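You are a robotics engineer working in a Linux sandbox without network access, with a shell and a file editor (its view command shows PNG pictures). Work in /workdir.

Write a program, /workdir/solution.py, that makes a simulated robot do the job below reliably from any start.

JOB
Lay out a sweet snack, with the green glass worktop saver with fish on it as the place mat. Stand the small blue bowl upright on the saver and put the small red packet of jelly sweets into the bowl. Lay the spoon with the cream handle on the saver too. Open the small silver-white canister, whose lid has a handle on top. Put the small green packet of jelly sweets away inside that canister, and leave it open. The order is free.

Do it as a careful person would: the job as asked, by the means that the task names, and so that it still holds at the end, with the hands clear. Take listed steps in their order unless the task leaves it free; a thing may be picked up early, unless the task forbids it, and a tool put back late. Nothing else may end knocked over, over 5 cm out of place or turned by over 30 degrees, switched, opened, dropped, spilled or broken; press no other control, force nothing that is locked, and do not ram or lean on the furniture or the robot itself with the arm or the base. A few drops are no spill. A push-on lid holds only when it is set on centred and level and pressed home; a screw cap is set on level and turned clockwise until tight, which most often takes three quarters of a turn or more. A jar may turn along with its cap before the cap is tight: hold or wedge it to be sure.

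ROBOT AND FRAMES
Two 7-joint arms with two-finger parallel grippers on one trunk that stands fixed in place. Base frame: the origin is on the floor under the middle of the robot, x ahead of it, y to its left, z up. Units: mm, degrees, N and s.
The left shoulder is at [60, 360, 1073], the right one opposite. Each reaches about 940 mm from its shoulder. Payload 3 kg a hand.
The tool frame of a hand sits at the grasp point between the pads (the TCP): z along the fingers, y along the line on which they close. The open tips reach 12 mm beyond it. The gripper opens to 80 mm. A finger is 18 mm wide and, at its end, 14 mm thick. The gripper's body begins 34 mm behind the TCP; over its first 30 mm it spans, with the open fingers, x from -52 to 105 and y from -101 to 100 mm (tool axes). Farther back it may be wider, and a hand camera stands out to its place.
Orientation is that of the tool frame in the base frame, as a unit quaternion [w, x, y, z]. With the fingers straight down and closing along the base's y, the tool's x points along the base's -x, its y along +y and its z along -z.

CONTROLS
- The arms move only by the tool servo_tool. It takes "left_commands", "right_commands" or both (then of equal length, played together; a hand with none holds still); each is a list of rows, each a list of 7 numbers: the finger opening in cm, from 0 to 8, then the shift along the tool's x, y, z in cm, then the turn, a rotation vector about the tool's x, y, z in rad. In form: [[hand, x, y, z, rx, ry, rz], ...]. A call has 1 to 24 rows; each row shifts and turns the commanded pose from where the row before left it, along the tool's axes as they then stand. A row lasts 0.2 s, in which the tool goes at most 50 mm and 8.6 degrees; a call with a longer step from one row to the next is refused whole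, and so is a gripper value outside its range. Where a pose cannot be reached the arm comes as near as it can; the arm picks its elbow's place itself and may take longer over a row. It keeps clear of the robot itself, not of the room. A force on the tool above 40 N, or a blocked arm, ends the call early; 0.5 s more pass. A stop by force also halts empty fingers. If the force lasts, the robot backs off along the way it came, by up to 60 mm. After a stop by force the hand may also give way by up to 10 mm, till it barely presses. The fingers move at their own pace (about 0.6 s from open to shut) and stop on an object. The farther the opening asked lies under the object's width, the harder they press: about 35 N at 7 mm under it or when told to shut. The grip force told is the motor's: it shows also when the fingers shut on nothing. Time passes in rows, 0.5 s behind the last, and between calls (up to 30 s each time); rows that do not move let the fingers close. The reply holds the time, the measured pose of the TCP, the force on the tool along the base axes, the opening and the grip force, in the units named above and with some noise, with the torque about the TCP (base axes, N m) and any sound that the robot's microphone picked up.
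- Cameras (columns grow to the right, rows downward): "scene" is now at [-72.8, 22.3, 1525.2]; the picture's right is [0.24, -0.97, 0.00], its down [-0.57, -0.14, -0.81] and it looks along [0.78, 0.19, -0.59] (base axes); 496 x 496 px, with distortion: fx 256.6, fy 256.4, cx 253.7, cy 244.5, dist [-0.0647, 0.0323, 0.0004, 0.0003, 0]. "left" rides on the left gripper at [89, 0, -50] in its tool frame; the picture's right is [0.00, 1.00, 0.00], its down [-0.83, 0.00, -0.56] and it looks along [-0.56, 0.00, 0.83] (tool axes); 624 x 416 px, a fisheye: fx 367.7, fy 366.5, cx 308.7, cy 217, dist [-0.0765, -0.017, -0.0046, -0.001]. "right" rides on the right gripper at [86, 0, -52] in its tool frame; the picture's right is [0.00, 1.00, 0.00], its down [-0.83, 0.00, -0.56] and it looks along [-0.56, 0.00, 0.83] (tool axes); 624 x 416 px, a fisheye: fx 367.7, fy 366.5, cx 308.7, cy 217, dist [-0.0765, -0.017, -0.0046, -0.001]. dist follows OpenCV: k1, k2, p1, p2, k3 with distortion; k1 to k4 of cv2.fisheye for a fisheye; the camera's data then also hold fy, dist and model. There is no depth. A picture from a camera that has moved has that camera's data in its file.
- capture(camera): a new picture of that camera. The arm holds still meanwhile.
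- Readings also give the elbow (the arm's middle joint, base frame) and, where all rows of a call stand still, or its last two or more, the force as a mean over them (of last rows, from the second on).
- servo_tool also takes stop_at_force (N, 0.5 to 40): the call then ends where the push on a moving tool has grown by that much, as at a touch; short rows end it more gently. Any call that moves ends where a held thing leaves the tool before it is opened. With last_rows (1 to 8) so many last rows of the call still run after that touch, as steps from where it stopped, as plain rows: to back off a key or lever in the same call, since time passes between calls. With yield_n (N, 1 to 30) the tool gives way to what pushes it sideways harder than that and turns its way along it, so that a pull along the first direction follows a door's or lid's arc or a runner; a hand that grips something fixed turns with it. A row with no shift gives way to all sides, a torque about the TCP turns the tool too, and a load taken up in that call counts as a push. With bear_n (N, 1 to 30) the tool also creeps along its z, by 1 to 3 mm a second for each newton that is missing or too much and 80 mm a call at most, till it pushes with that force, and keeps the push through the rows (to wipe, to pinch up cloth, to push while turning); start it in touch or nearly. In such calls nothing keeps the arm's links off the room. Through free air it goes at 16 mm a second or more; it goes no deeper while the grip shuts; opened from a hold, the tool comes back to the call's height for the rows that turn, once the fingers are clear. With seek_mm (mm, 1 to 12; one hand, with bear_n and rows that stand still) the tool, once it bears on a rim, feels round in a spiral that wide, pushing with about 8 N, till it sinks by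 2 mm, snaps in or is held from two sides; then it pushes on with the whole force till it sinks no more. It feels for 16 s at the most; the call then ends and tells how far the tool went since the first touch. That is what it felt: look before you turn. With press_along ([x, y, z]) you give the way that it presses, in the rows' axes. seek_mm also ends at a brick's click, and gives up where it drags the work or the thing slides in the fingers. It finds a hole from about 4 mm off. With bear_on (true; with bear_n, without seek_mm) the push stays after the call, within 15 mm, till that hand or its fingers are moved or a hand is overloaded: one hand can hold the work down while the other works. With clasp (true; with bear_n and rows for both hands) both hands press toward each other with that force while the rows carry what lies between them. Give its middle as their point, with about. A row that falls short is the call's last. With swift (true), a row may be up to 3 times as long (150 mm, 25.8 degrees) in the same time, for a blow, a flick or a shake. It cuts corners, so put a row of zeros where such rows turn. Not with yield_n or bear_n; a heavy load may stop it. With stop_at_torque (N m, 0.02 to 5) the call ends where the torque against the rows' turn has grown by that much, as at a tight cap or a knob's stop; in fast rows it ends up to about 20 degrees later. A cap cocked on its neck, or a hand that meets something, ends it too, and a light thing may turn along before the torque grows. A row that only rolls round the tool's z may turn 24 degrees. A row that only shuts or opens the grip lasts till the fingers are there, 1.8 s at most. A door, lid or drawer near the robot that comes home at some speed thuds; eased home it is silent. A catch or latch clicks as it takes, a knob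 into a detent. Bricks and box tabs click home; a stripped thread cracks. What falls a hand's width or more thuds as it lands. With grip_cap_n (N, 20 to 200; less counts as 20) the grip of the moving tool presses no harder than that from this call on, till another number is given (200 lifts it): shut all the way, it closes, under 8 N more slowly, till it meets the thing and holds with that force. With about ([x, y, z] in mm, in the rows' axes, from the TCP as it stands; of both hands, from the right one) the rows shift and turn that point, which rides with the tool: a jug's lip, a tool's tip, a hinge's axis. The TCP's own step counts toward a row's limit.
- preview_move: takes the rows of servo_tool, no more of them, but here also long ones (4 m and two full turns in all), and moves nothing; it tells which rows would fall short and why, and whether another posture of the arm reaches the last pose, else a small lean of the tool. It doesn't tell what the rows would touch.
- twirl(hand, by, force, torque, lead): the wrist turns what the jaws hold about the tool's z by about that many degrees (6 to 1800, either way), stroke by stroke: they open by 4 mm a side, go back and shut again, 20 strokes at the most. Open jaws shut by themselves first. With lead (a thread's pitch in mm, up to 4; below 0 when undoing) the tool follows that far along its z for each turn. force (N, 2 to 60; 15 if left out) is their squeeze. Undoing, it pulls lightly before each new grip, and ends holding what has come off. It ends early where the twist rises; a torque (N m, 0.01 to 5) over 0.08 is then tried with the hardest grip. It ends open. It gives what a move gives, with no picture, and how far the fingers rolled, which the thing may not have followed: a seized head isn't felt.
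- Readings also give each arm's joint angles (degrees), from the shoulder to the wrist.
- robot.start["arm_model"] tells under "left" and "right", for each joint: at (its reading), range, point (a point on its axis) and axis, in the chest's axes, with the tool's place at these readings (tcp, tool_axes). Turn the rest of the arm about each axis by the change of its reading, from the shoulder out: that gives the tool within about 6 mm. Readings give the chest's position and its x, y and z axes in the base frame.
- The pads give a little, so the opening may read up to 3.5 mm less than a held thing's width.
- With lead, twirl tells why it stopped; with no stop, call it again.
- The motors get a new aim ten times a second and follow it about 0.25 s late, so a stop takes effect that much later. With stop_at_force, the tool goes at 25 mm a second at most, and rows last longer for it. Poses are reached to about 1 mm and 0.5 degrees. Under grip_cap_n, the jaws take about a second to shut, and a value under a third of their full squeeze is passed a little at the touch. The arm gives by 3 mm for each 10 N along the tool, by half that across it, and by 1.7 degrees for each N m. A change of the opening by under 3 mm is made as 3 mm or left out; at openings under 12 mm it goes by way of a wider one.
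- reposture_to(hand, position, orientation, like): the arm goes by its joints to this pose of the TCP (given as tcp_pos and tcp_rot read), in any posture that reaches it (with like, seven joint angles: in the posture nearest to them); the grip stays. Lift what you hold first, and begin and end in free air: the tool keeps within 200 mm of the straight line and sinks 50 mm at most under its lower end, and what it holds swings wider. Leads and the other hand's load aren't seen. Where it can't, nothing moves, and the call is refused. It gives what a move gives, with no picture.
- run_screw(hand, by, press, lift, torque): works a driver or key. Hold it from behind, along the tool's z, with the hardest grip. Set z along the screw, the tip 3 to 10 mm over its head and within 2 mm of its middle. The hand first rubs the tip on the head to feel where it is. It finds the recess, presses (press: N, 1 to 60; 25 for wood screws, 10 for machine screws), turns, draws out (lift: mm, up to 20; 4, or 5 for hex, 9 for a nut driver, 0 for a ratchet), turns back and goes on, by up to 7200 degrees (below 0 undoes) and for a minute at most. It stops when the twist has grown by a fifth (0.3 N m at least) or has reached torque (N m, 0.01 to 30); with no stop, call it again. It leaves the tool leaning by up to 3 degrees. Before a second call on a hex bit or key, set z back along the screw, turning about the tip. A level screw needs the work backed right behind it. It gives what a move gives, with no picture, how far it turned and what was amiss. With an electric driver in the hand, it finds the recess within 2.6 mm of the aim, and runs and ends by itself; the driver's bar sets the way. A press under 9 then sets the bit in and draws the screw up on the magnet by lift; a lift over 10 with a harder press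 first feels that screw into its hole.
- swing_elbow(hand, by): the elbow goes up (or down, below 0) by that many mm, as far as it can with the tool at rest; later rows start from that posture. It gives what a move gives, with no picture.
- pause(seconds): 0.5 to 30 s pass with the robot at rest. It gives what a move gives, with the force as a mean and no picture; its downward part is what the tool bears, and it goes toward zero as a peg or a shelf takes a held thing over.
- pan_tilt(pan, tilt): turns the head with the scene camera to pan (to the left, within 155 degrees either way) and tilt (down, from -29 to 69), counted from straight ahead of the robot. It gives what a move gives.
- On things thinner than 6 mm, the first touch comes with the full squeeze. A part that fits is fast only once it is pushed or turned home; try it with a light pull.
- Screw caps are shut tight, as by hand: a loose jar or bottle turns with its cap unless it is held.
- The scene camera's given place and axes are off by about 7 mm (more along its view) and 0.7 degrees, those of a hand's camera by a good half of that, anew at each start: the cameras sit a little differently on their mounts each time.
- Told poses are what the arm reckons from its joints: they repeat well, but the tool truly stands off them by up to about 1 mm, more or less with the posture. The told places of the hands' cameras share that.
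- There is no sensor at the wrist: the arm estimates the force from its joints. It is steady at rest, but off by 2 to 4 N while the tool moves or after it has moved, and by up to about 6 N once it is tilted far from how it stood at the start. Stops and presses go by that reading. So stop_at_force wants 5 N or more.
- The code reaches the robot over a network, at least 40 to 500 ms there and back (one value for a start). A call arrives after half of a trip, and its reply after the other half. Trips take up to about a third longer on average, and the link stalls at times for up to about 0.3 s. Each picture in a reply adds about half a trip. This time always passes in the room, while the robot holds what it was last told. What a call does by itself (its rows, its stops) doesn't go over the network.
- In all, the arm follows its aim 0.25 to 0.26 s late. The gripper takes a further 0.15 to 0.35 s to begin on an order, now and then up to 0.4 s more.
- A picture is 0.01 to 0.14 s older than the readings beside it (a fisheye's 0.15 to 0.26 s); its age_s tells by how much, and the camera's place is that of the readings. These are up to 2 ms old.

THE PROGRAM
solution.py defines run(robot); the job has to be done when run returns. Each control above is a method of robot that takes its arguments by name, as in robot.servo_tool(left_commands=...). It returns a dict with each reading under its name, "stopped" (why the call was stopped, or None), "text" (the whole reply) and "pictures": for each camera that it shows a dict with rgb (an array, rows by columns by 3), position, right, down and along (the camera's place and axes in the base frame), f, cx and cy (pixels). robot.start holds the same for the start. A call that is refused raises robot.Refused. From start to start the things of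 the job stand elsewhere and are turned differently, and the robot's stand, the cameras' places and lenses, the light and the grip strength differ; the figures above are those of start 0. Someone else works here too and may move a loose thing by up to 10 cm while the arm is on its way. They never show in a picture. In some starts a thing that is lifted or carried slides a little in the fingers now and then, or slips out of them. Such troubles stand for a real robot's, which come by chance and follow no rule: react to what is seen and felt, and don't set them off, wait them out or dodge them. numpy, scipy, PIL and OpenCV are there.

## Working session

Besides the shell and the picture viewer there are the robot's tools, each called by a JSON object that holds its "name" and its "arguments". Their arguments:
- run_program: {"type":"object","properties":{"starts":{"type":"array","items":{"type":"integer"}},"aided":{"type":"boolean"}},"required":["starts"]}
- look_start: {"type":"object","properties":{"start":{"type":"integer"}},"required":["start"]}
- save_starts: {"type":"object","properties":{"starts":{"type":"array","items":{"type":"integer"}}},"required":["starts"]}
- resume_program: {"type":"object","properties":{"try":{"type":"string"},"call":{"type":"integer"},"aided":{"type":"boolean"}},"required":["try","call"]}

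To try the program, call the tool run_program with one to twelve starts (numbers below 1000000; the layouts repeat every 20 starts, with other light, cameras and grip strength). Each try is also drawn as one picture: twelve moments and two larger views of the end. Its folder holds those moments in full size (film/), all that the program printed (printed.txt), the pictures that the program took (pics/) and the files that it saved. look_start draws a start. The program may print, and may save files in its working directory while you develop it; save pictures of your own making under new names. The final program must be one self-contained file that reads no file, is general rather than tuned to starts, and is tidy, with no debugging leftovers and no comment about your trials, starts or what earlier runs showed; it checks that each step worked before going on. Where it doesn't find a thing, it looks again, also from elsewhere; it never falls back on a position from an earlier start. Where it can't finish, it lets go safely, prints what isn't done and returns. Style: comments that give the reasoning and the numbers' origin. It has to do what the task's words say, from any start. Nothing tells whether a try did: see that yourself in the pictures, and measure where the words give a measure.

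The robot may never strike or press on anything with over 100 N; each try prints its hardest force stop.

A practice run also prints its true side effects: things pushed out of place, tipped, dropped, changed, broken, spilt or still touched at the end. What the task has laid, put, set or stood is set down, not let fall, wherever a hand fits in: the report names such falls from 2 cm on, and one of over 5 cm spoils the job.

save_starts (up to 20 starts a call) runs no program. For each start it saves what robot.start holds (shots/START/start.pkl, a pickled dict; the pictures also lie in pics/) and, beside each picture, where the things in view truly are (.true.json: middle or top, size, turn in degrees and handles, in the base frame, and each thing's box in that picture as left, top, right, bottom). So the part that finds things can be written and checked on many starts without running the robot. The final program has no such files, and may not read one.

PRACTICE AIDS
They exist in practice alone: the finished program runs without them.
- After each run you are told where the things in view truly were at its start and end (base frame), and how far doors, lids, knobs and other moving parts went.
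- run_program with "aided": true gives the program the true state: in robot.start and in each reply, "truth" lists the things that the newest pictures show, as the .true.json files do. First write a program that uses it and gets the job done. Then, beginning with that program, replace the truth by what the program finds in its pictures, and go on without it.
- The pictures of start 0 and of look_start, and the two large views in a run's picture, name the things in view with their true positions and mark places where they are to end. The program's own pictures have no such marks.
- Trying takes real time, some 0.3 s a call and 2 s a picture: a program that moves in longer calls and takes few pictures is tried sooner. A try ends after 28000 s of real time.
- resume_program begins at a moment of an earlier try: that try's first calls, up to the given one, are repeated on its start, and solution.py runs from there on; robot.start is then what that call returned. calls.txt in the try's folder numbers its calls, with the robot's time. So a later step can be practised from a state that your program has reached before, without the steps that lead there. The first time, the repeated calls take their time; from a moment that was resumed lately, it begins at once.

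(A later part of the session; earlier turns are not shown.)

{"name": "run_program", "arguments": {"starts": [3,6,8,11,15,17], "aided": true}}

```text
start 3: the program ran to its end; ended at 291 s after 136 calls; force stops 0; side effects: none; picture: runs/010_start3/film.png
truly, at the start (base frame, mm): cereal bowl middle [905.0, 390.0, 938.0], turned 0.0 degrees; glass worktop saver middle [690.0, 385.0, 913.0], turned 0.0 degrees; jelly packet middle [747.0, 79.0, 925.0], turned 42.0 degrees; dessert spoon middle [599.0, 95.0, 914.0], turned 90.0 degrees; canister middle [924.0, -101.0, 977.0], turned 45.0 degrees; jelly packet middle [638.0, -89.0, 925.0], turned -68.0 degrees
truly, at the end (base frame, mm): cereal bowl middle [693.0, 409.0, 944.0], turned 5.0 degrees; glass worktop saver middle [690.0, 385.0, 913.0], turned 0.0 degrees; jelly packet middle [693.0, 410.0, 951.0], turned 41.0 degrees; dessert spoon middle [690.0, 287.0, 920.0], turned 180.0 degrees; canister middle [922.0, -99.0, 977.0], turned 44.0 degrees; jelly packet middle [922.0, -99.0, 956.0], turned -112.0 degrees; kettle lid middle [650.0, 742.0, 1135.0], turned to -0.0 degrees (shut 0.0, open 82.0); kitchen scale tare button middle [582.0, -452.0, 938.0], slid to -0.0 (shut 0.0, open 3.0); wipes pack middle [725.0, -405.0, 994.0]; wipes pack middle [700.0, -400.0, 964.0]; medicine bottle cap middle [833.0, -366.0, 1068.0], turned -50.0 degrees; kitchen scale middle [670.0, -407.0, 929.0], turned 0.0 degrees; electric kettle middle [645.0, 718.0, 1028.0], turned -100.0 degrees; kettle switch middle [541.0, 705.0, 948.0], turned to 0.0 degrees (shut 0.0, open 14.0); medicine bottle middle [833.0, -366.0, 996.0], turned -50.0 degrees
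truly, parts that move: kettle lid turns from 0 (shut) to 82 (open) degrees: -0 at the start, -0 to -0 on the way, -0 at the end; kettle switch turns from 0 (shut) to 14 (open) degrees: 0 at the start, 0 to 0 on the way, 0 at the end; kitchen scale tare button slides from 0 (shut) to 3 (open) mm: -0 at the start, -0 to -0 on the way, -0 at the end; dishwasher program dial turns from 0 (shut) to 240 (open) degrees: 0 at the start, 0 to 0 on the way, 0 at the end; end cupboard top drawer slides from 0 (shut) to 380 (open) mm: 0 at the start, 0 to 0 on the way, 0 at the end
1   17   34  123  -39    5 -151] w 60.2 F [-0.4, 0.4, 0.9] 
   #120 t263 r rows 9 g p [678.1 -41.7 992.5] q [  -1   24   24  116  -48    3 -144] w 60.2 F [0.9, 0.5, 0.7] 
   #121 t264 r rows 1  p [678.1 -41.7 992.4] q [  -1   24   24  116  -48    3 -144] w 30.0 F [1.3, 0.7, 0.7] 
TAKE green packet ('right', array([678.1, -41.7, 992.4,  28.9,  40.2,   0. ]), 30.0) t 263.9
   #122 t269 r rows 19  p [ 919.3 -100.5 1149.4] q [  -1   54   35   50  -34   36 -172] w 30.0 F [-0.2, -1.4, -1.9] 
 LOOK #123 r [ 919 -100 1149   20   47    0] cpu 0.2: HELD green packet [ 0.  1. -0.] tilt [90] | canis 0,4 | bottl at [801 211 931]
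   #124 t270 r rows 2  p [ 919.7  -98.  1150.3] q [   0   54   35   49  -35   36 -171] w 30.0 F [-0.3, -0.1, -1.6] 
   #125 t275 r rows 23 g p [ 923.2  -96.5 1036. ] q [   1   62   32   48  -35   36 -171] w 30.0 F [1.1, -0.2, -0.2] 
PUT green packet right [ 923.2  -96.5 1036.    19.7   40.3   -0. ] foot 953.6 F [1.1, -0.2, -0.2]
   #126 t277 r rows 1  p [ 923.2  -96.4 1035.9] q [   2   62   32   48  -35   37 -171] w 37.9 F [1.2, 0.9, -0.5] 
   #127 t278 r rows 5 g p [ 908.4 -102.2 1054.5] q [  -2   56   33   57  -35   35 -169] w 37.9 F [1.6, -0.4, -0.9] 
   #128 t280 r rows 3  p [ 880.5 -111.7 1090.3] q [  -6   46   34   69  -34   33 -167] w 37.9 F [-1.5, -0.8, -0.2] 
   #129 t282 r rows 9  p [ 700.2  -97.  1279.6] q [  -8    5   34   97  -29   43 -138] w 37.9 F [1.0, 0.4, -1.3] 
 LOOK #130 r [ 700  -97 1280   -1   42    1] cpu 0.3: saver -2,8 -0d | spoon -3,6 0d | red p 2,2,z-7 | green -2,3,z22 | canis -2,3 | bottl at [799 219 931] | jar at [987 275 985]
   #131 t283 r rows 1  p [ 700.   -96.3 1280. ] q [  -8    5   34   97  -30   44 -138] w 37.9 F [0.3, 0.8, -0.5] 
 LOOK #132 r [ 700  -96 1280   -1   42    0] cpu 0.5: saver -2,9 -0d | spoon -3,7 0d | red p 2,2,z-7 | green -2,4,z22 | canis -2,4 | bottl at [799 220 931] | jar at [988 277 985]
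   #133 t287 r rows 12  p [ 520.  -469.8 1281.6] q [ -12  -37    0  138   -7   37 -170] w 37.9 F [0.6, -0.6, -0.8] 
   #134 t289 l rows 6  p [ 645.4  411.7 1279.9] q [  52  -25  -48  118  -43   43 -142] w 67.8 F [0.1, 0.2, 2.1] 
 LOOK #135 l [ 645  412 1280   14   42    0] cpu 0.5: saver -1,-1 0d | bowl -0,2 | spoon -2,0 -0d | red p -0,1,z-7 | lid at [635  90 932] | bottl -1,2 | jar at [984 272 985]
   #136 t291 l rows 6  p [ 519.4  469.8 1279.2] q [  37  -48  -36  136  -52   52 -139] w 67.8 F [2.1, 0.1, 1.9] 
The snack is laid out and the green packet is in the open canister.
END t 291.1 cpu 56.594950132

start 6: the program ran to its end; ended at 522 s after 179 calls; force stops 0; side effects: none; picture: runs/010_start6/film.png
truly, at the start (base frame, mm): cereal bowl middle [905.0, 349.0, 938.0], turned 0.0 degrees; glass worktop saver middle [690.0, 344.0, 913.0], turned 0.0 degrees; jelly packet middle [719.0, -124.0, 925.0], turned 92.0 degrees; dessert spoon middle [599.0, 54.0, 914.0], turned 90.0 degrees; canister middle [726.0, 16.0, 977.0], turned 51.0 degrees; jelly packet middle [614.0, -131.0, 925.0], turned 178.0 degrees; lid middle [726.0, 16.0, 1053.0], turned 51.0 degrees; kettle lid middle [650.0, 742.0, 1135.0], turned to -0.0 degrees (shut 0.0, open 82.0)
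truly, at the end (base frame, mm): cereal bowl middle [670.0, 283.0, 944.0], turned 18.0 degrees; glass worktop saver middle [690.0, 344.0, 913.0], turned 0.0 degrees; jelly packet middle [670.0, 283.0, 951.0], turned 160.0 degrees; dessert spoon middle [691.0, 442.0, 920.0], turned 15.0 degrees; canister middle [726.0, 16.0, 977.0], turned 51.0 degrees; jelly packet middle [725.0, 17.0, 956.0], turned 77.0 degrees; kitchen scale tare button middle [582.0, -452.0, 938.0], slid to -0.0 (shut 0.0, open 3.0); wipes pack middle [725.0, -405.0, 994.0]; wipes pack middle [700.0, -400.0, 964.0]; medicine bottle cap middle [833.0, -366.0, 1068.0], turned -50.0 degrees; kitchen scale middle [670.0, -407.0, 929.0], turned 0.0 degrees; electric kettle middle [645.0, 718.0, 1028.0], turned -100.0 degrees; kettle switch middle [541.0, 705.0, 948.0], turned to 0.0 degrees (shut 0.0, open 14.0); medicine bottle middle [833.0, -366.0, 996.0], turned -50.0 degrees
truly, parts that move: kettle lid turns from 0 (shut) to 82 (open) degrees: -0 at the start, -0 to -0 on the way, -0 at the end; kettle switch turns from 0 (shut) to 14 (open) degrees: 0 at the start, 0 to 0 on the way, 0 at the end; kitchen scale tare button slides from 0 (shut) to 3 (open) mm: -0 at the start, -0 to -0 on the way, -0 at the end; dishwasher program dial turns from 0 (shut) to 240 (open) degrees: 0 at the start, 0 to 0 on the way, 0 at the end; end cupboard top drawer slides from 0 (shut) to 380 (open) mm: 0 at the start, 0 to 0 on the way, 0 at the end; dishwasher start button slides from 0 (shut) to 2 (open) mm: -0 at the start, -0 to -0 on the way, -0 at the end
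37 24 -1 93  0 63 17] w 79.7 F [-0.1, 0.5, -2.3] 
 LOOK #162 l [ 602  -37 1020  161    0    0] cpu 0.5: red p -1,-0 0d | bottl -2,-0
   #163 t480 l rows 3  p [600.4 -38.8 975.6] q [39 27 -3 96  2 58 15] w 79.7 F [0.3, -0.4, 0.1] 
   #164 t483 l rows 9 g p [600.8 -38.5 931.1] q [39 30 -3 98  2 53 16] w 79.7 F [0.0, 1.0, -0.3] 
   #165 t485 l rows 1  p [600.7 -38.5 931.3] q [39 30 -3 98  2 53 16] w 59.8 F [-0.1, 1.0, -0.3] 
TAKE red packet ('left', array([600.7, -38.5, 931.3, 160.5,   0.1,   0. ]), 59.8) t 484.7
   #166 t490 l rows 22  p [ 661.   284.3 1087.8] q [ 19  10 -12 104   2  67 -14] w 59.8 F [-0.5, 0.8, -2.2] 
   #167 t492 l rows 5  p [ 662.2  284.3 1015.7] q [ 18  13 -12 110   3  57 -15] w 59.8 F [-0.9, 0.8, -2.2] 
 LOOK #168 l [ 662  284 1016  160    0    0] cpu 0.4: bowl -2,1 | HELD red packet [-1.  1.  0.] tilt [0]
   #169 t495 l rows 2  p [ 659.3  287.6 1017.3] q [ 18  13 -12 110   3  57 -15] w 59.8 F [-0.3, 0.5, -2.1] 
   #170 t500 l rows 24 g p [658.9 287.3 959. ] q [ 20  17 -14 114   5  50 -16] w 59.8 F [-0.8, 0.2, -1.0] 
   #171 t502 l rows 6 g p [659.6 287.3 957.4] q [ 20  17 -14 114   5  50 -16] w 59.8 F [-0.2, 0.3, -0.1] stopped in row 4 (left hand): the force on the tool changed by as much as was asked; the commanded pose now li
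PUT red packet left [659.6 287.3 957.4 160.    0.   -0.2] foot 935.9 F [-0.2, 0.3, -0.1]
   #172 t504 l rows 1  p [658.7 287.2 957.5] q [ 20  17 -14 114   6  49 -17] w 67.9 F [-0.8, 0.2, -0.5] 
   #173 t506 l rows 6 g p [659.  287.3 983. ] q [ 20  15 -14 113   5  52 -16] w 67.9 F [-1.2, 0.1, -0.5] 
   #174 t507 l rows 3  p [ 658.5  287.5 1026.6] q [ 20  12 -14 110   4  58 -16] w 67.9 F [-0.1, 0.3, -1.2] 
   #175 t513 l rows 23  p [ 619.3  283.  1280.2] q [  26  -20  -14  123  -28   39 -145] w 67.9 F [-1.3, 0.6, -1.0] 
 LOOK #176 l [ 619  283 1280    8   42    0] cpu 0.5: saver -0,-3 0d | bowl 1,-1 | spoon 2,-1 1d | red p 1,-1,z-7 | green 2,-4,z22 | lid at [ 684 -179  932] | canis 1,-3 | bottl 1,-1
   #177 t517 l rows 9  p [ 674.9   17.  1279.8] q [  34    7   -2   94  -28   45 -136] w 67.9 F [-1.2, -0.3, -1.1] 
 LOOK #178 l [ 675   17 1280   -2   42    0] cpu 0.4: saver -2,-4 0d | bowl 1,-4 | spoon 1,-1 2d | red p 1,-4,z-7 | green 0,-3,z22 | lid 1,-3 | canis -1,-2 | bottl -0,-2 | jar at [985 228 985]
   #179 t522 l rows 14  p [ 521.3  471.3 1281.4] q [  20  -41  -25  137  -37   43 -150] w 67.9 F [-1.1, -1.5, -0.8] 
The snack is laid out and the green packet is in the open canister.
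END t 521.5 cpu 115.109688202

start 8: the program crashed; ended at 0 s after 1 calls; force stops 0; side effects: none; picture: runs/010_start8/film.png
truly, at the start (base frame, mm): cereal bowl middle [916.0, 340.0, 938.0], turned 0.0 degrees; glass worktop saver middle [701.0, 335.0, 913.0], turned 0.0 degrees; jelly packet middle [712.0, 22.0, 925.0], turned 42.0 degrees; dessert spoon middle [617.0, -11.0, 914.0], turned -85.0 degrees; canister middle [888.0, -43.0, 977.0], turned 137.0 degrees; jelly packet middle [749.0, -113.0, 925.0], turned 58.0 degrees; lid middle [888.0, -43.0, 1053.0], turned 137.0 degrees; medicine bottle cap middle [883.0, -316.0, 1068.0], turned -50.0 degrees; wipes pack middle [775.0, -355.0, 994.0]; wipes pack middle [750.0, -350.0, 964.0]; kitchen scale tare button middle [632.0, -402.0, 938.0], slid to -0.0 (shut 0.0, open 3.0); bottle top middle [811.0, 165.0, 931.0], turned 0.0 degrees; kitchen scale middle [720.0, -357.0, 929.0], turned 0.0 degrees
truly, at the end (base frame, mm): cereal bowl middle [916.0, 340.0, 938.0], turned 0.0 degrees; glass worktop saver middle [701.0, 335.0, 913.0], turned 0.0 degrees; jelly packet middle [712.0, 22.0, 925.0], turned 42.0 degrees; dessert spoon middle [617.0, -11.0, 914.0], turned -85.0 degrees; canister middle [888.0, -43.0, 977.0], turned 137.0 degrees; jelly packet middle [749.0, -113.0, 925.0], turned 58.0 degrees; lid middle [888.0, -43.0, 1053.0], turned 137.0 degrees; medicine bottle cap middle [883.0, -316.0, 1068.0], turned -50.0 degrees; wipes pack middle [775.0, -355.0, 994.0]; wipes pack middle [750.0, -350.0, 964.0]; kitchen scale tare button middle [632.0, -402.0, 938.0], slid to -0.0 (shut 0.0, open 3.0); bottle top middle [811.0, 165.0, 931.0], turned 0.0 degrees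; kitchen scale middle [720.0, -357.0, 929.0], turned 0.0 degrees
truly, parts that move: kitchen scale tare button slides from 0 (shut) to 3 (open) mm: -0 at the start, -0 to -0 on the way, -0 at the end
Traceback (most recent call last):
  File "solution.py", line 1455, in run
    with suppress(GiveUp): _run(SPY)
                           ~~~~^^^^^
  File "solution.py", line 1354, in run
    unmet = Job(robot).do()
  File "solution.py", line 1341, in do
    self.look_from(x, y)
    ~~~~~~~~~~~~~~^^^^^^
  File "solution.py", line 1111, in look_from
    self.travel(arm, arm.drawn_in(lookout(arm, x, y)))
    ~~~~~~~~~~~^^^^^^^^^^^^^^^^^^^^^^^^^^^^^^^^^^^^^^^
  File "solution.py", line 1138, in travel
    self.park(self.other(arm))
    ~~~~~~~~~^^^^^^^^^^^^^^^^^
  File "solution.py", line 1135, in park
    arm.follow(route(self.things, arm, pose))
    ~~~~~~~~~~^^^^^^^^^^^^^^^^^^^^^^^^^^^^^^^
  File "solution.py", line 726, in follow
    if self.send(poses) or self.miss(poses[-1]) > 12:
       ~~~~~~~~~^^^^^^^
  File "solution.py", line 706, in send
    reply = self.robot.servo_tool(**{f"{self.side}_commands": rows.tolist()}, **options)
  File "solution.py", line 1388, in servo_tool
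    rep=s.r.servo_tool(**k); s.n+=1; s.last=rep; a='left' if 'left_commands' in k else 'right'
Refused: 8.01 is not a number from 0 to 8

start 11: the program ran to its end; ended at 313 s after 139 calls; force stops 0; side effects: none; picture: runs/010_start11/film.png
truly, at the start (base frame, mm): cereal bowl middle [905.0, 306.0, 938.0], turned 0.0 degrees; glass worktop saver middle [690.0, 301.0, 913.0], turned 0.0 degrees; jelly packet middle [717.0, -13.0, 925.0], turned -56.0 degrees; dessert spoon middle [599.0, 11.0, 914.0], turned 90.0 degrees; canister middle [904.0, 41.0, 977.0], turned 104.0 degrees; jelly packet middle [754.0, -192.0, 925.0], turned 7.0 degrees; medicine bottle cap middle [833.0, -316.0, 1068.0], turned -50.0 degrees; wipes pack middle [725.0, -355.0, 994.0]; wipes pack middle [700.0, -350.0, 964.0]; lid middle [904.0, 41.0, 1053.0], turned 104.0 degrees; kitchen scale middle [670.0, -357.0, 929.0], turned 0.0 degrees; medicine bottle middle [833.0, -316.0, 996.0], turned -50.0 degrees; kitchen scale tare button middle [582.0, -402.0, 938.0], slid to -0.0 (shut 0.0, open 3.0)
truly, at the end (base frame, mm): cereal bowl middle [672.0, 242.0, 944.0], turned 3.0 degrees; glass worktop saver middle [690.0, 301.0, 913.0], turned 0.0 degrees; jelly packet middle [672.0, 243.0, 953.0], turned -51.0 degrees; dessert spoon middle [689.0, 398.0, 920.0], turned 15.0 degrees; canister middle [904.0, 41.0, 977.0], turned 104.0 degrees; jelly packet middle [916.0, 38.0, 956.0], turned -113.0 degrees; kitchen scale tare button middle [582.0, -402.0, 938.0], slid to -0.0 (shut 0.0, open 3.0); wipes pack middle [725.0, -355.0, 994.0]; kettle lid middle [650.0, 792.0, 1135.0], turned to -0.0 degrees (shut 0.0, open 82.0); wipes pack middle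 [700.0, -350.0, 964.0]; kitchen scale middle [670.0, -357.0, 929.0], turned 0.0 degrees; medicine bottle cap middle [833.0, -316.0, 1068.0], turned -50.0 degrees; electric kettle middle [645.0, 768.0, 1028.0], turned -100.0 degrees; kettle switch middle [541.0, 755.0, 948.0], turned to 0.0 degrees (shut 0.0, open 14.0)
truly, parts that move: kitchen scale tare button slides from 0 (shut) to 3 (open) mm: -0 at the start, -0 to -0 on the way, -0 at the end; kettle lid turns from 0 (shut) to 82 (open) degrees: -0 at the start, -0 to -0 on the way, -0 at the end; kettle switch turns from 0 (shut) to 14 (open) degrees: 0 at the start, 0 to 0 on the way, 0 at the end; kitchen roll turns from 0 (shut) to 360 (open) degrees: 0 at the start, 0 to 0 on the way, 0 at the end; dishwasher program dial turns from 0 (shut) to 240 (open) degrees: 0 at the start, 0 to 0 on the way, 0 at the end; end cupboard top drawer slides from 0 (shut) to 380 (open) mm: 0 at the start, 0 to 0 on the way, 0 at the end
30   40    0] cpu 1.0: bowl 0,-4 | red p 0,-5,z-9 | green 2,-0 -89d
   #123 t282 l rows 3  p [ 650.3  -17.2 1025.8] q [ 68  27 -34 100 -32  46 -90] w 59.7 F [-1.8, -0.6, 2.8] 
   #124 t285 l rows 9 g p [675.2  -3.2 992.7] q [ 64  32 -33  99 -31  42 -91] w 59.7 F [-3.6, 0.5, 0.9] 
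   #125 t286 l rows 1  p [675.   -3.5 992.7] q [ 64  32 -33  99 -31  42 -91] w 29.7 F [-3.6, 0.3, 0.9] 
TAKE green packet ('left', array([675. ,  -3.5, 992.7,  30.4,  39.7,  -0.1]), 29.7) t 286.0
   #126 t291 l rows 19  p [ 901.3   39.5 1149.1] q [  26   52   -8   47   -5   36 -163] w 29.7 F [-0.6, -2.1, 2.1] 
 LOOK #127 l [ 901   40 1149  -10   47    0] cpu 0.3: HELD green packet [ 1. -1. -1.] tilt [91] | canis 3,-2 | jar at [986 184 985]
   #128 t293 l rows 2  p [ 904.5   39.  1150.8] q [  25   54   -8   44   -5   38 -164] w 29.7 F [-1.7, -0.5, 1.7] 
   #129 t298 l rows 24 g p [ 909.4   37.9 1035.4] q [  24   62   -6   42   -5   37 -164] w 29.7 F [-0.2, -0.5, -0.7] 
PUT green packet left [ 909.4   37.9 1035.4   -9.8   39.8   -0.5] foot 952.6 F [-0.2, -0.5, -0.7]
   #130 t300 l rows 1  p [ 909.4   37.8 1035.4] q [  24   62   -6   42   -5   37 -164] w 37.8 F [-0.6, -0.3, 0.5] 
   #131 t301 l rows 5 g p [ 893.9   40.6 1053.8] q [  25   54   -6   54   -6   34 -163] w 37.8 F [0.1, 1.0, 2.3] 
   #132 t302 l rows 3  p [ 865.3   46.5 1089.8] q [  28   43   -8   67   -5   31 -164] w 37.8 F [-1.3, -0.1, 1.8] 
   #133 t305 l rows 9  p [ 700.5   35.6 1280.7] q [  43   10  -15   90  -23   45 -141] w 37.8 F [-2.6, -0.7, 2.1] 
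 LOOK #134 l [ 700   36 1281   -2   42    0] cpu 0.4: saver -1,-2 0d | bowl 1,-3 | red p 1,-4,z-9 | green -12,2,z22 | lid 2,-3 | canis 0,-1 | bottl 1,-2 | jar at [986 185 985]
   #135 t307 l rows 1  p [ 700.3   38.2 1279.4] q [  43    9  -15   91  -23   45 -141] w 37.8 F [-2.2, -0.3, 2.1] 
 LOOK #136 l [ 700   38 1279   -2   42    0] cpu 0.3: saver -1,-3 0d | bowl 1,-3 | red p 1,-4,z-9 | green -12,2,z22 | lid 2,-3 | canis 0,-1 | bottl 1,-2 | jar at [986 185 985]
   #137 t310 l rows 11  p [ 639.6  396.8 1280.7] q [  33  -20  -31  121  -32   38 -148] w 37.8 F [-1.7, 1.7, 1.8] 
 LOOK #138 l [ 640  397 1281   14   42    0] cpu 0.3: saver -0,-1 1d | bowl 3,-1 | spoon 3,-0 1d | red p 3,-2,z-9 | green -8,3,z22 | canis 4,-0 | bottl at [803 131 931] | jar at [991 186 985]
   #139 t313 l rows 6  p [ 520.   469.1 1279.4] q [  23  -42  -27  137  -40   45 -147] w 37.8 F [-1.5, 0.2, 1.8] 
The snack is laid out and the green packet is in the open canister.
END t 312.7 cpu 52.113504499

start 15: the program ran to its end; ended at 328 s after 153 calls; force stops 0; side effects: none; picture: runs/010_start15/film.png
truly, at the start (base frame, mm): cereal bowl middle [905.0, 397.0, 938.0], turned 0.0 degrees; glass worktop saver middle [644.0, 423.0, 913.0], turned 2.0 degrees; jelly packet middle [782.0, -78.0, 925.0], turned -102.0 degrees; dessert spoon middle [599.0, 102.0, 914.0], turned 90.0 degrees; canister middle [871.0, 71.0, 977.0], turned -90.0 degrees; jelly packet middle [783.0, -192.0, 925.0], turned -143.0 degrees; medicine bottle cap middle [833.0, -316.0, 1068.0], turned -50.0 degrees; wipes pack middle [725.0, -355.0, 994.0]; wipes pack middle [700.0, -350.0, 964.0]; lid middle [871.0, 71.0, 1053.0], turned -90.0 degrees; medicine bottle middle [833.0, -316.0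, 996.0], turned -50.0 degrees; kitchen scale middle [670.0, -357.0, 929.0], turned 0.0 degrees; kitchen scale tare button middle [582.0, -402.0, 938.0], slid to -0.0 (shut 0.0, open 3.0); sun lotion bottle middle [883.0, -340.0, 992.0], turned 20.0 degrees
truly, at the end (base frame, mm): cereal bowl middle [627.0, 365.0, 944.0], turned 56.0 degrees; glass worktop saver middle [644.0, 423.0, 913.0], turned 2.0 degrees; jelly packet middle [627.0, 365.0, 952.0], turned -99.0 degrees; dessert spoon middle [644.0, 515.0, 920.0], turned 15.0 degrees; canister middle [871.0, 72.0, 977.0], turned -90.0 degrees; jelly packet middle [873.0, 71.0, 956.0], turned -64.0 degrees; kitchen scale tare button middle [582.0, -402.0, 938.0], slid to -0.0 (shut 0.0, open 3.0); wipes pack middle [725.0, -355.0, 994.0]; kettle lid middle [650.0, 792.0, 1135.0], turned to -0.0 degrees (shut 0.0, open 82.0); wipes pack middle [700.0, -350.0, 964.0]; kitchen scale middle [670.0, -357.0, 929.0], turned 0.0 degrees; medicine bottle cap middle [833.0, -316.0, 1068.0], turned -50.0 degrees; electric kettle middle [645.0, 768.0, 1028.0], turned -100.0 degrees; kettle switch middle [541.0, 755.0, 948.0], turned to 0.0 degrees (shut 0.0, open 14.0)
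truly, parts that move: kitchen scale tare button slides from 0 (shut) to 3 (open) mm: -0 at the start, -0 to -0 on the way, -0 at the end; kettle lid turns from 0 (shut) to 82 (open) degrees: -0 at the start, -0 to -0 on the way, -0 at the end; kettle switch turns from 0 (shut) to 14 (open) degrees: 0 at the start, 0 to 0 on the way, 0 at the end; dishwasher program dial turns from 0 (shut) to 240 (open) degrees: 0 at the start, 0 to 0 on the way, 0 at the end; end cupboard top drawer slides from 0 (shut) to 380 (open) mm: 0 at the start, 0 to 0 on the way, 0 at the end
 l [ 633   -6 1065   11   34    0] cpu 0.6: green 1,-0 -4d | lid 1,-0 | bottl 0,-3
   #137 t299 l rows 3  p [ 655.3   -0.3 1029.8] q [  18   20   18  106  -49   39 -102] w 60.2 F [-2.8, 0.9, 0.0] 
   #138 t302 l rows 10 g p [679.2   5.2 992.3] q [  18   25   16  104  -53   36 -100] w 60.2 F [-3.2, 1.2, 0.9] 
   #139 t303 l rows 1  p [679.2   5.6 992.2] q [  18   25   16  104  -53   36 -100] w 29.8 F [-3.5, 1.6, 1.0] 
TAKE green packet ('left', array([679.2,   5.6, 992.2,   9.6,  34.3,   0.2]), 29.8) t 303.3
   #140 t308 l rows 18  p [ 868.1   72.7 1149.6] q [   1   42   29   65  -28   37 -167] w 29.8 F [-4.6, 1.4, -1.2] 
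 LOOK #141 l [ 868   73 1150  -20   41    0] cpu 0.2: HELD green packet [ 2. -1.  0.] tilt [90] | canis 3,-1 | jar at [989 280 985]
   #142 t309 l rows 2  p [ 868.6   72.7 1150.1] q [   1   43   29   64  -29   37 -168] w 29.8 F [-3.7, 2.0, 0.8] 
   #143 t314 l rows 24 g p [ 874.2   71.4 1032.6] q [   2   51   27   64  -30   36 -166] w 29.8 F [-1.9, 1.7, -0.9] 
PUT green packet left [ 874.2   71.4 1032.6  -19.7   34.6   -0.1] foot 950.2 F [-1.9, 1.7, -0.9]
   #144 t316 l rows 1  p [ 874.2   71.4 1032.5] q [   2   51   27   64  -30   36 -166] w 37.8 F [-2.2, 1.9, -0.9] 
   #145 t318 l rows 6 g p [ 860.6   76.6 1053.1] q [   1   46   28   70  -30   35 -166] w 37.8 F [-0.4, 1.0, -1.0] 
   #146 t319 l rows 3  p [ 836.5   84.1 1089.9] q [  -2   39   30   77  -28   35 -165] w 37.8 F [-3.7, 1.2, -1.1] 
   #147 t321 l rows 8  p [ 700.4   70.5 1279.3] q [   1    7   28   94  -31   45 -138] w 37.8 F [-2.3, 1.4, -0.3] 
 LOOK #148 l [ 700   70 1279   -1   42    0] cpu 0.5: saver 2,-11 -0d | bowl 3,-4 | red p 3,-4,z-8 | green -1,0,z22 | lid 2,-1 | canis 1,-1 | bottl 2,-2 | jar at [985 275 985]
   #149 t322 l rows 1  p [ 699.8   71.8 1281.3] q [   1    7   28   94  -31   45 -137] w 37.8 F [-1.6, 0.7, -1.4] 
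 LOOK #150 l [ 700   72 1281    0   42    0] cpu 0.5: saver 2,-10 -0d | bowl 3,-4 | red p 3,-4,z-8 | green -1,1,z22 | lid 2,-1 | canis 1,0 | bottl 2,-2 | jar at [986 277 985]
   #151 t326 l rows 13  p [ 599.   512.7 1280.2] q [ -12  -21   -3  126   -8   33 -170] w 37.8 F [-2.6, -0.5, 0.1] 
 LOOK #152 l [ 599  513 1280   20   42    0] cpu 0.3: saver 1,2 0d | bowl 4,1 | spoon 5,2 1d | red p 4,1,z-8 | bottl at [763 259 931] | jar at [993 277 985]
   #153 t328 l rows 5  p [ 520.   470.3 1279.9] q [ -10  -37   -2  139   -9   37 -168] w 37.8 F [0.1, 1.2, -1.7] 
The snack is laid out and the green packet is in the open canister.
END t 328.4 cpu 47.562602811

start 17: the program ran to its end; ended at 356 s after 152 calls; force stops 0; side effects: none; picture: runs/010_start17/film.png
truly, at the start (base frame, mm): cereal bowl middle [858.0, 290.0, 938.0], turned 0.0 degrees; glass worktop saver middle [643.0, 285.0, 913.0], turned 0.0 degrees; jelly packet middle [625.0, -265.0, 925.0], turned 43.0 degrees; dessert spoon middle [553.0, -5.0, 914.0], turned 90.0 degrees; canister middle [763.0, -77.0, 977.0], turned -176.0 degrees; jelly packet middle [761.0, -205.0, 925.0], turned -16.0 degrees; lid middle [763.0, -77.0, 1053.0], turned -176.0 degrees
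truly, at the end (base frame, mm): cereal bowl middle [663.0, 345.0, 944.0], turned 33.0 degrees; glass worktop saver middle [643.0, 285.0, 913.0], turned 0.0 degrees; jelly packet middle [663.0, 345.0, 952.0], turned 61.0 degrees; dessert spoon middle [648.0, 185.0, 920.0], turned -179.0 degrees; canister middle [763.0, -78.0, 977.0], turned -176.0 degrees; jelly packet middle [763.0, -78.0, 956.0], turned 28.0 degrees; kitchen scale tare button middle [582.0, -452.0, 938.0], slid to -0.0 (shut 0.0, open 3.0); wipes pack middle [725.0, -405.0, 994.0]; wipes pack middle [700.0, -400.0, 964.0]; kitchen scale middle [670.0, -407.0, 929.0], turned 0.0 degrees; medicine bottle cap middle [833.0, -366.0, 1068.0], turned -50.0 degrees; electric kettle middle [645.0, 718.0, 1028.0], turned -100.0 degrees; kettle switch middle [541.0, 705.0, 948.0], turned to 0.0 degrees (shut 0.0, open 14.0); medicine bottle middle [833.0, -366.0, 996.0], turned -50.0 degrees
truly, parts that move: kettle lid turns from 0 (shut) to 82 (open) degrees: -0 at the start, -0 to -0 on the way, -0 at the end; kettle switch turns from 0 (shut) to 14 (open) degrees: 0 at the start, 0 to 0 on the way, 0 at the end; kitchen scale tare button slides from 0 (shut) to 3 (open) mm: -0 at the start, -0 to -0 on the way, -0 at the end; kitchen roll turns from 0 (shut) to 360 (open) degrees: 0 at the start, 0 to 0 on the way, 0 at the end; dishwasher program dial turns from 0 (shut) to 240 (open) degrees: 0 at the start, 0 to 0 on the way, 0 at the end; end cupboard top drawer slides from 0 (shut) to 380 (open) mm: 0 at the start, 0 to 0 on the way, 0 at the end
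.2, -0.7] 
   #135 t322 r rows 1  p [ 600.8   27.2 1080.3] q [  27   19   12   93  -13   66 -106] w 59.6 F [-1.2, 1.2, -0.8] 
 LOOK #136 r [ 601   27 1080  -30    8    0] cpu 0.9: saver 5,-2 -1d | spoon 2,-2 -0d | green 0,-2 0d | lid -1,-1 | bottl 2,-4
   #137 t325 r rows 3  p [ 604.7   21.9 1036.7] q [  27   21   12   97  -13   60 -106] w 59.6 F [-0.3, 0.2, 2.4] 
   #138 t328 r rows 10 g p [608.7  20.1 991.9] q [  26   24   11   99  -14   55 -106] w 59.6 F [0.9, 1.1, 2.2] 
   #139 t330 r rows 1  p [608.7  20.  992. ] q [  26   24   11   99  -14   55 -106] w 29.7 F [0.2, 1.3, 2.5] 
TAKE green packet ('right', array([608.7,  20. , 992. , -30. ,   7.7,  -0.1]), 29.7) t 329.8
   #140 t334 r rows 18  p [ 758.7  -79.5 1150.5] q [  15   29   11   70  -10   67 -163] w 29.7 F [2.3, 2.4, 0.1] 
 LOOK #141 r [ 759  -80 1150   10   15    0] cpu 0.3: spoon 4,0 -0d | HELD green packet [2. 0. 0.] tilt [90] | canis 2,-0 | bottl 5,-2
   #142 t336 r rows 2  p [ 759.1  -79.9 1149.5] q [  14   29   12   71  -10   66 -164] w 29.7 F [0.5, 1.6, 1.5] 
   #143 t342 r rows 24 g p [ 763.5  -79.  1033. ] q [  14   36   12   74  -10   62 -163] w 29.7 F [0.8, -0.1, 1.3] 
   #144 t343 r rows 4 g p [ 763.1  -78.8 1016.8] q [  14   37   12   75  -10   61 -163] w 29.7 F [0.0, 1.6, -2.3] 
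PUT green packet right [ 763.1  -78.8 1016.8   10.1    8.1   -0.3] foot 934.5 F [0.0, 1.6, -2.3]
   #145 t345 r rows 1  p [ 763.   -78.7 1016.7] q [  14   37   12   75  -10   61 -163] w 37.7 F [-0.1, 1.5, -1.3] 
   #146 t347 r rows 5 g p [ 759.4  -78.8 1041.7] q [  14   36   12   74  -10   63 -163] w 37.7 F [-0.3, 0.4, 2.0] 
   #147 t348 r rows 3  p [ 754.   -80.4 1085.6] q [  13   33   13   72  -10   68 -163] w 37.7 F [0.7, 0.6, 0.6] 
   #148 t350 r rows 7  p [ 700.6  -78.4 1280.5] q [  17    6   10   95  -27   44 -140] w 37.7 F [1.9, 2.3, 2.3] 
 LOOK #149 r [ 701  -78 1280    0   42    0] cpu 0.3: saver 6,4 -1d | bowl 8,1 | spoon 2,4 -0d | red p 8,1,z-8 | green 1,-0,z22 | canis 1,-0 | bottl 4,2 | jar at [945 171 985]
   #150 t352 r rows 1  p [ 700.   -78.4 1280.1] q [  17    5   10   95  -28   44 -139] w 37.7 F [1.1, 1.2, 3.2] 
 LOOK #151 r [ 700  -78 1280    0   42    0] cpu 0.4: saver 6,4 -1d | bowl 8,1 | spoon 2,4 0d | red p 8,1,z-8 | green 1,1,z22 | canis 1,1 | bottl 4,2 | jar at [945 172 985]
   #152 t356 r rows 13  p [ 518.9 -469.6 1279.3] q [   5  -38  -15  138  -24   39 -157] w 37.7 F [1.1, 0.2, 3.4] 
The snack is laid out and the green packet is in the open canister.
END t 356.0 cpu 50.98838378
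```

```bash
ls /workdir/runs
```

```text
000_starts
002_start7
003_start0
004_start0
005_start0
006_start0
008_start0
009_start14
009_start3
009_start7
010_start11
010_start15
010_start17
010_start3
010_start6
010_start8
103_start3
107_start7
114_start14
```

```bash
cd /workdir; ls; ls src dev runs | head -100; wc -l src/*.py
```

```text
dev
old
pics
runs
shots
solution.py
src
start0
v
dev:
base.py
build.sh
cam.py
draw.py
e1.py
e2.py
e3.py
ed.py
ev.py
fx.py
layouts.json
layouts.py
mkstarts.py
mock.py
mockd.py
mont.py
t1.py
t10.py
t11.py
t12.py
t13.py
t14.py
t15.py
t2.py
t3.py
t4.py
t5.py
t6.py
t7.py
t8.py
t9.py
tp.py
tq.py
truthlib.py
vw.py
wrap.py

runs:
000_starts
002_start7
003_start0
004_start0
005_start0
006_start0
008_start0
009_start14
009_start3
009_start7
010_start11
010_start15
010_start17
010_start3
010_start6
010_start8
103_start3
107_start7
114_start14

src:
a_head.py
b_see.py
c_arm.py
d_plan.py
e_job.py
  240 src/a_head.py
  362 src/b_see.py
  149 src/c_arm.py
  299 src/d_plan.py
  308 src/e_job.py
 1358 total
```

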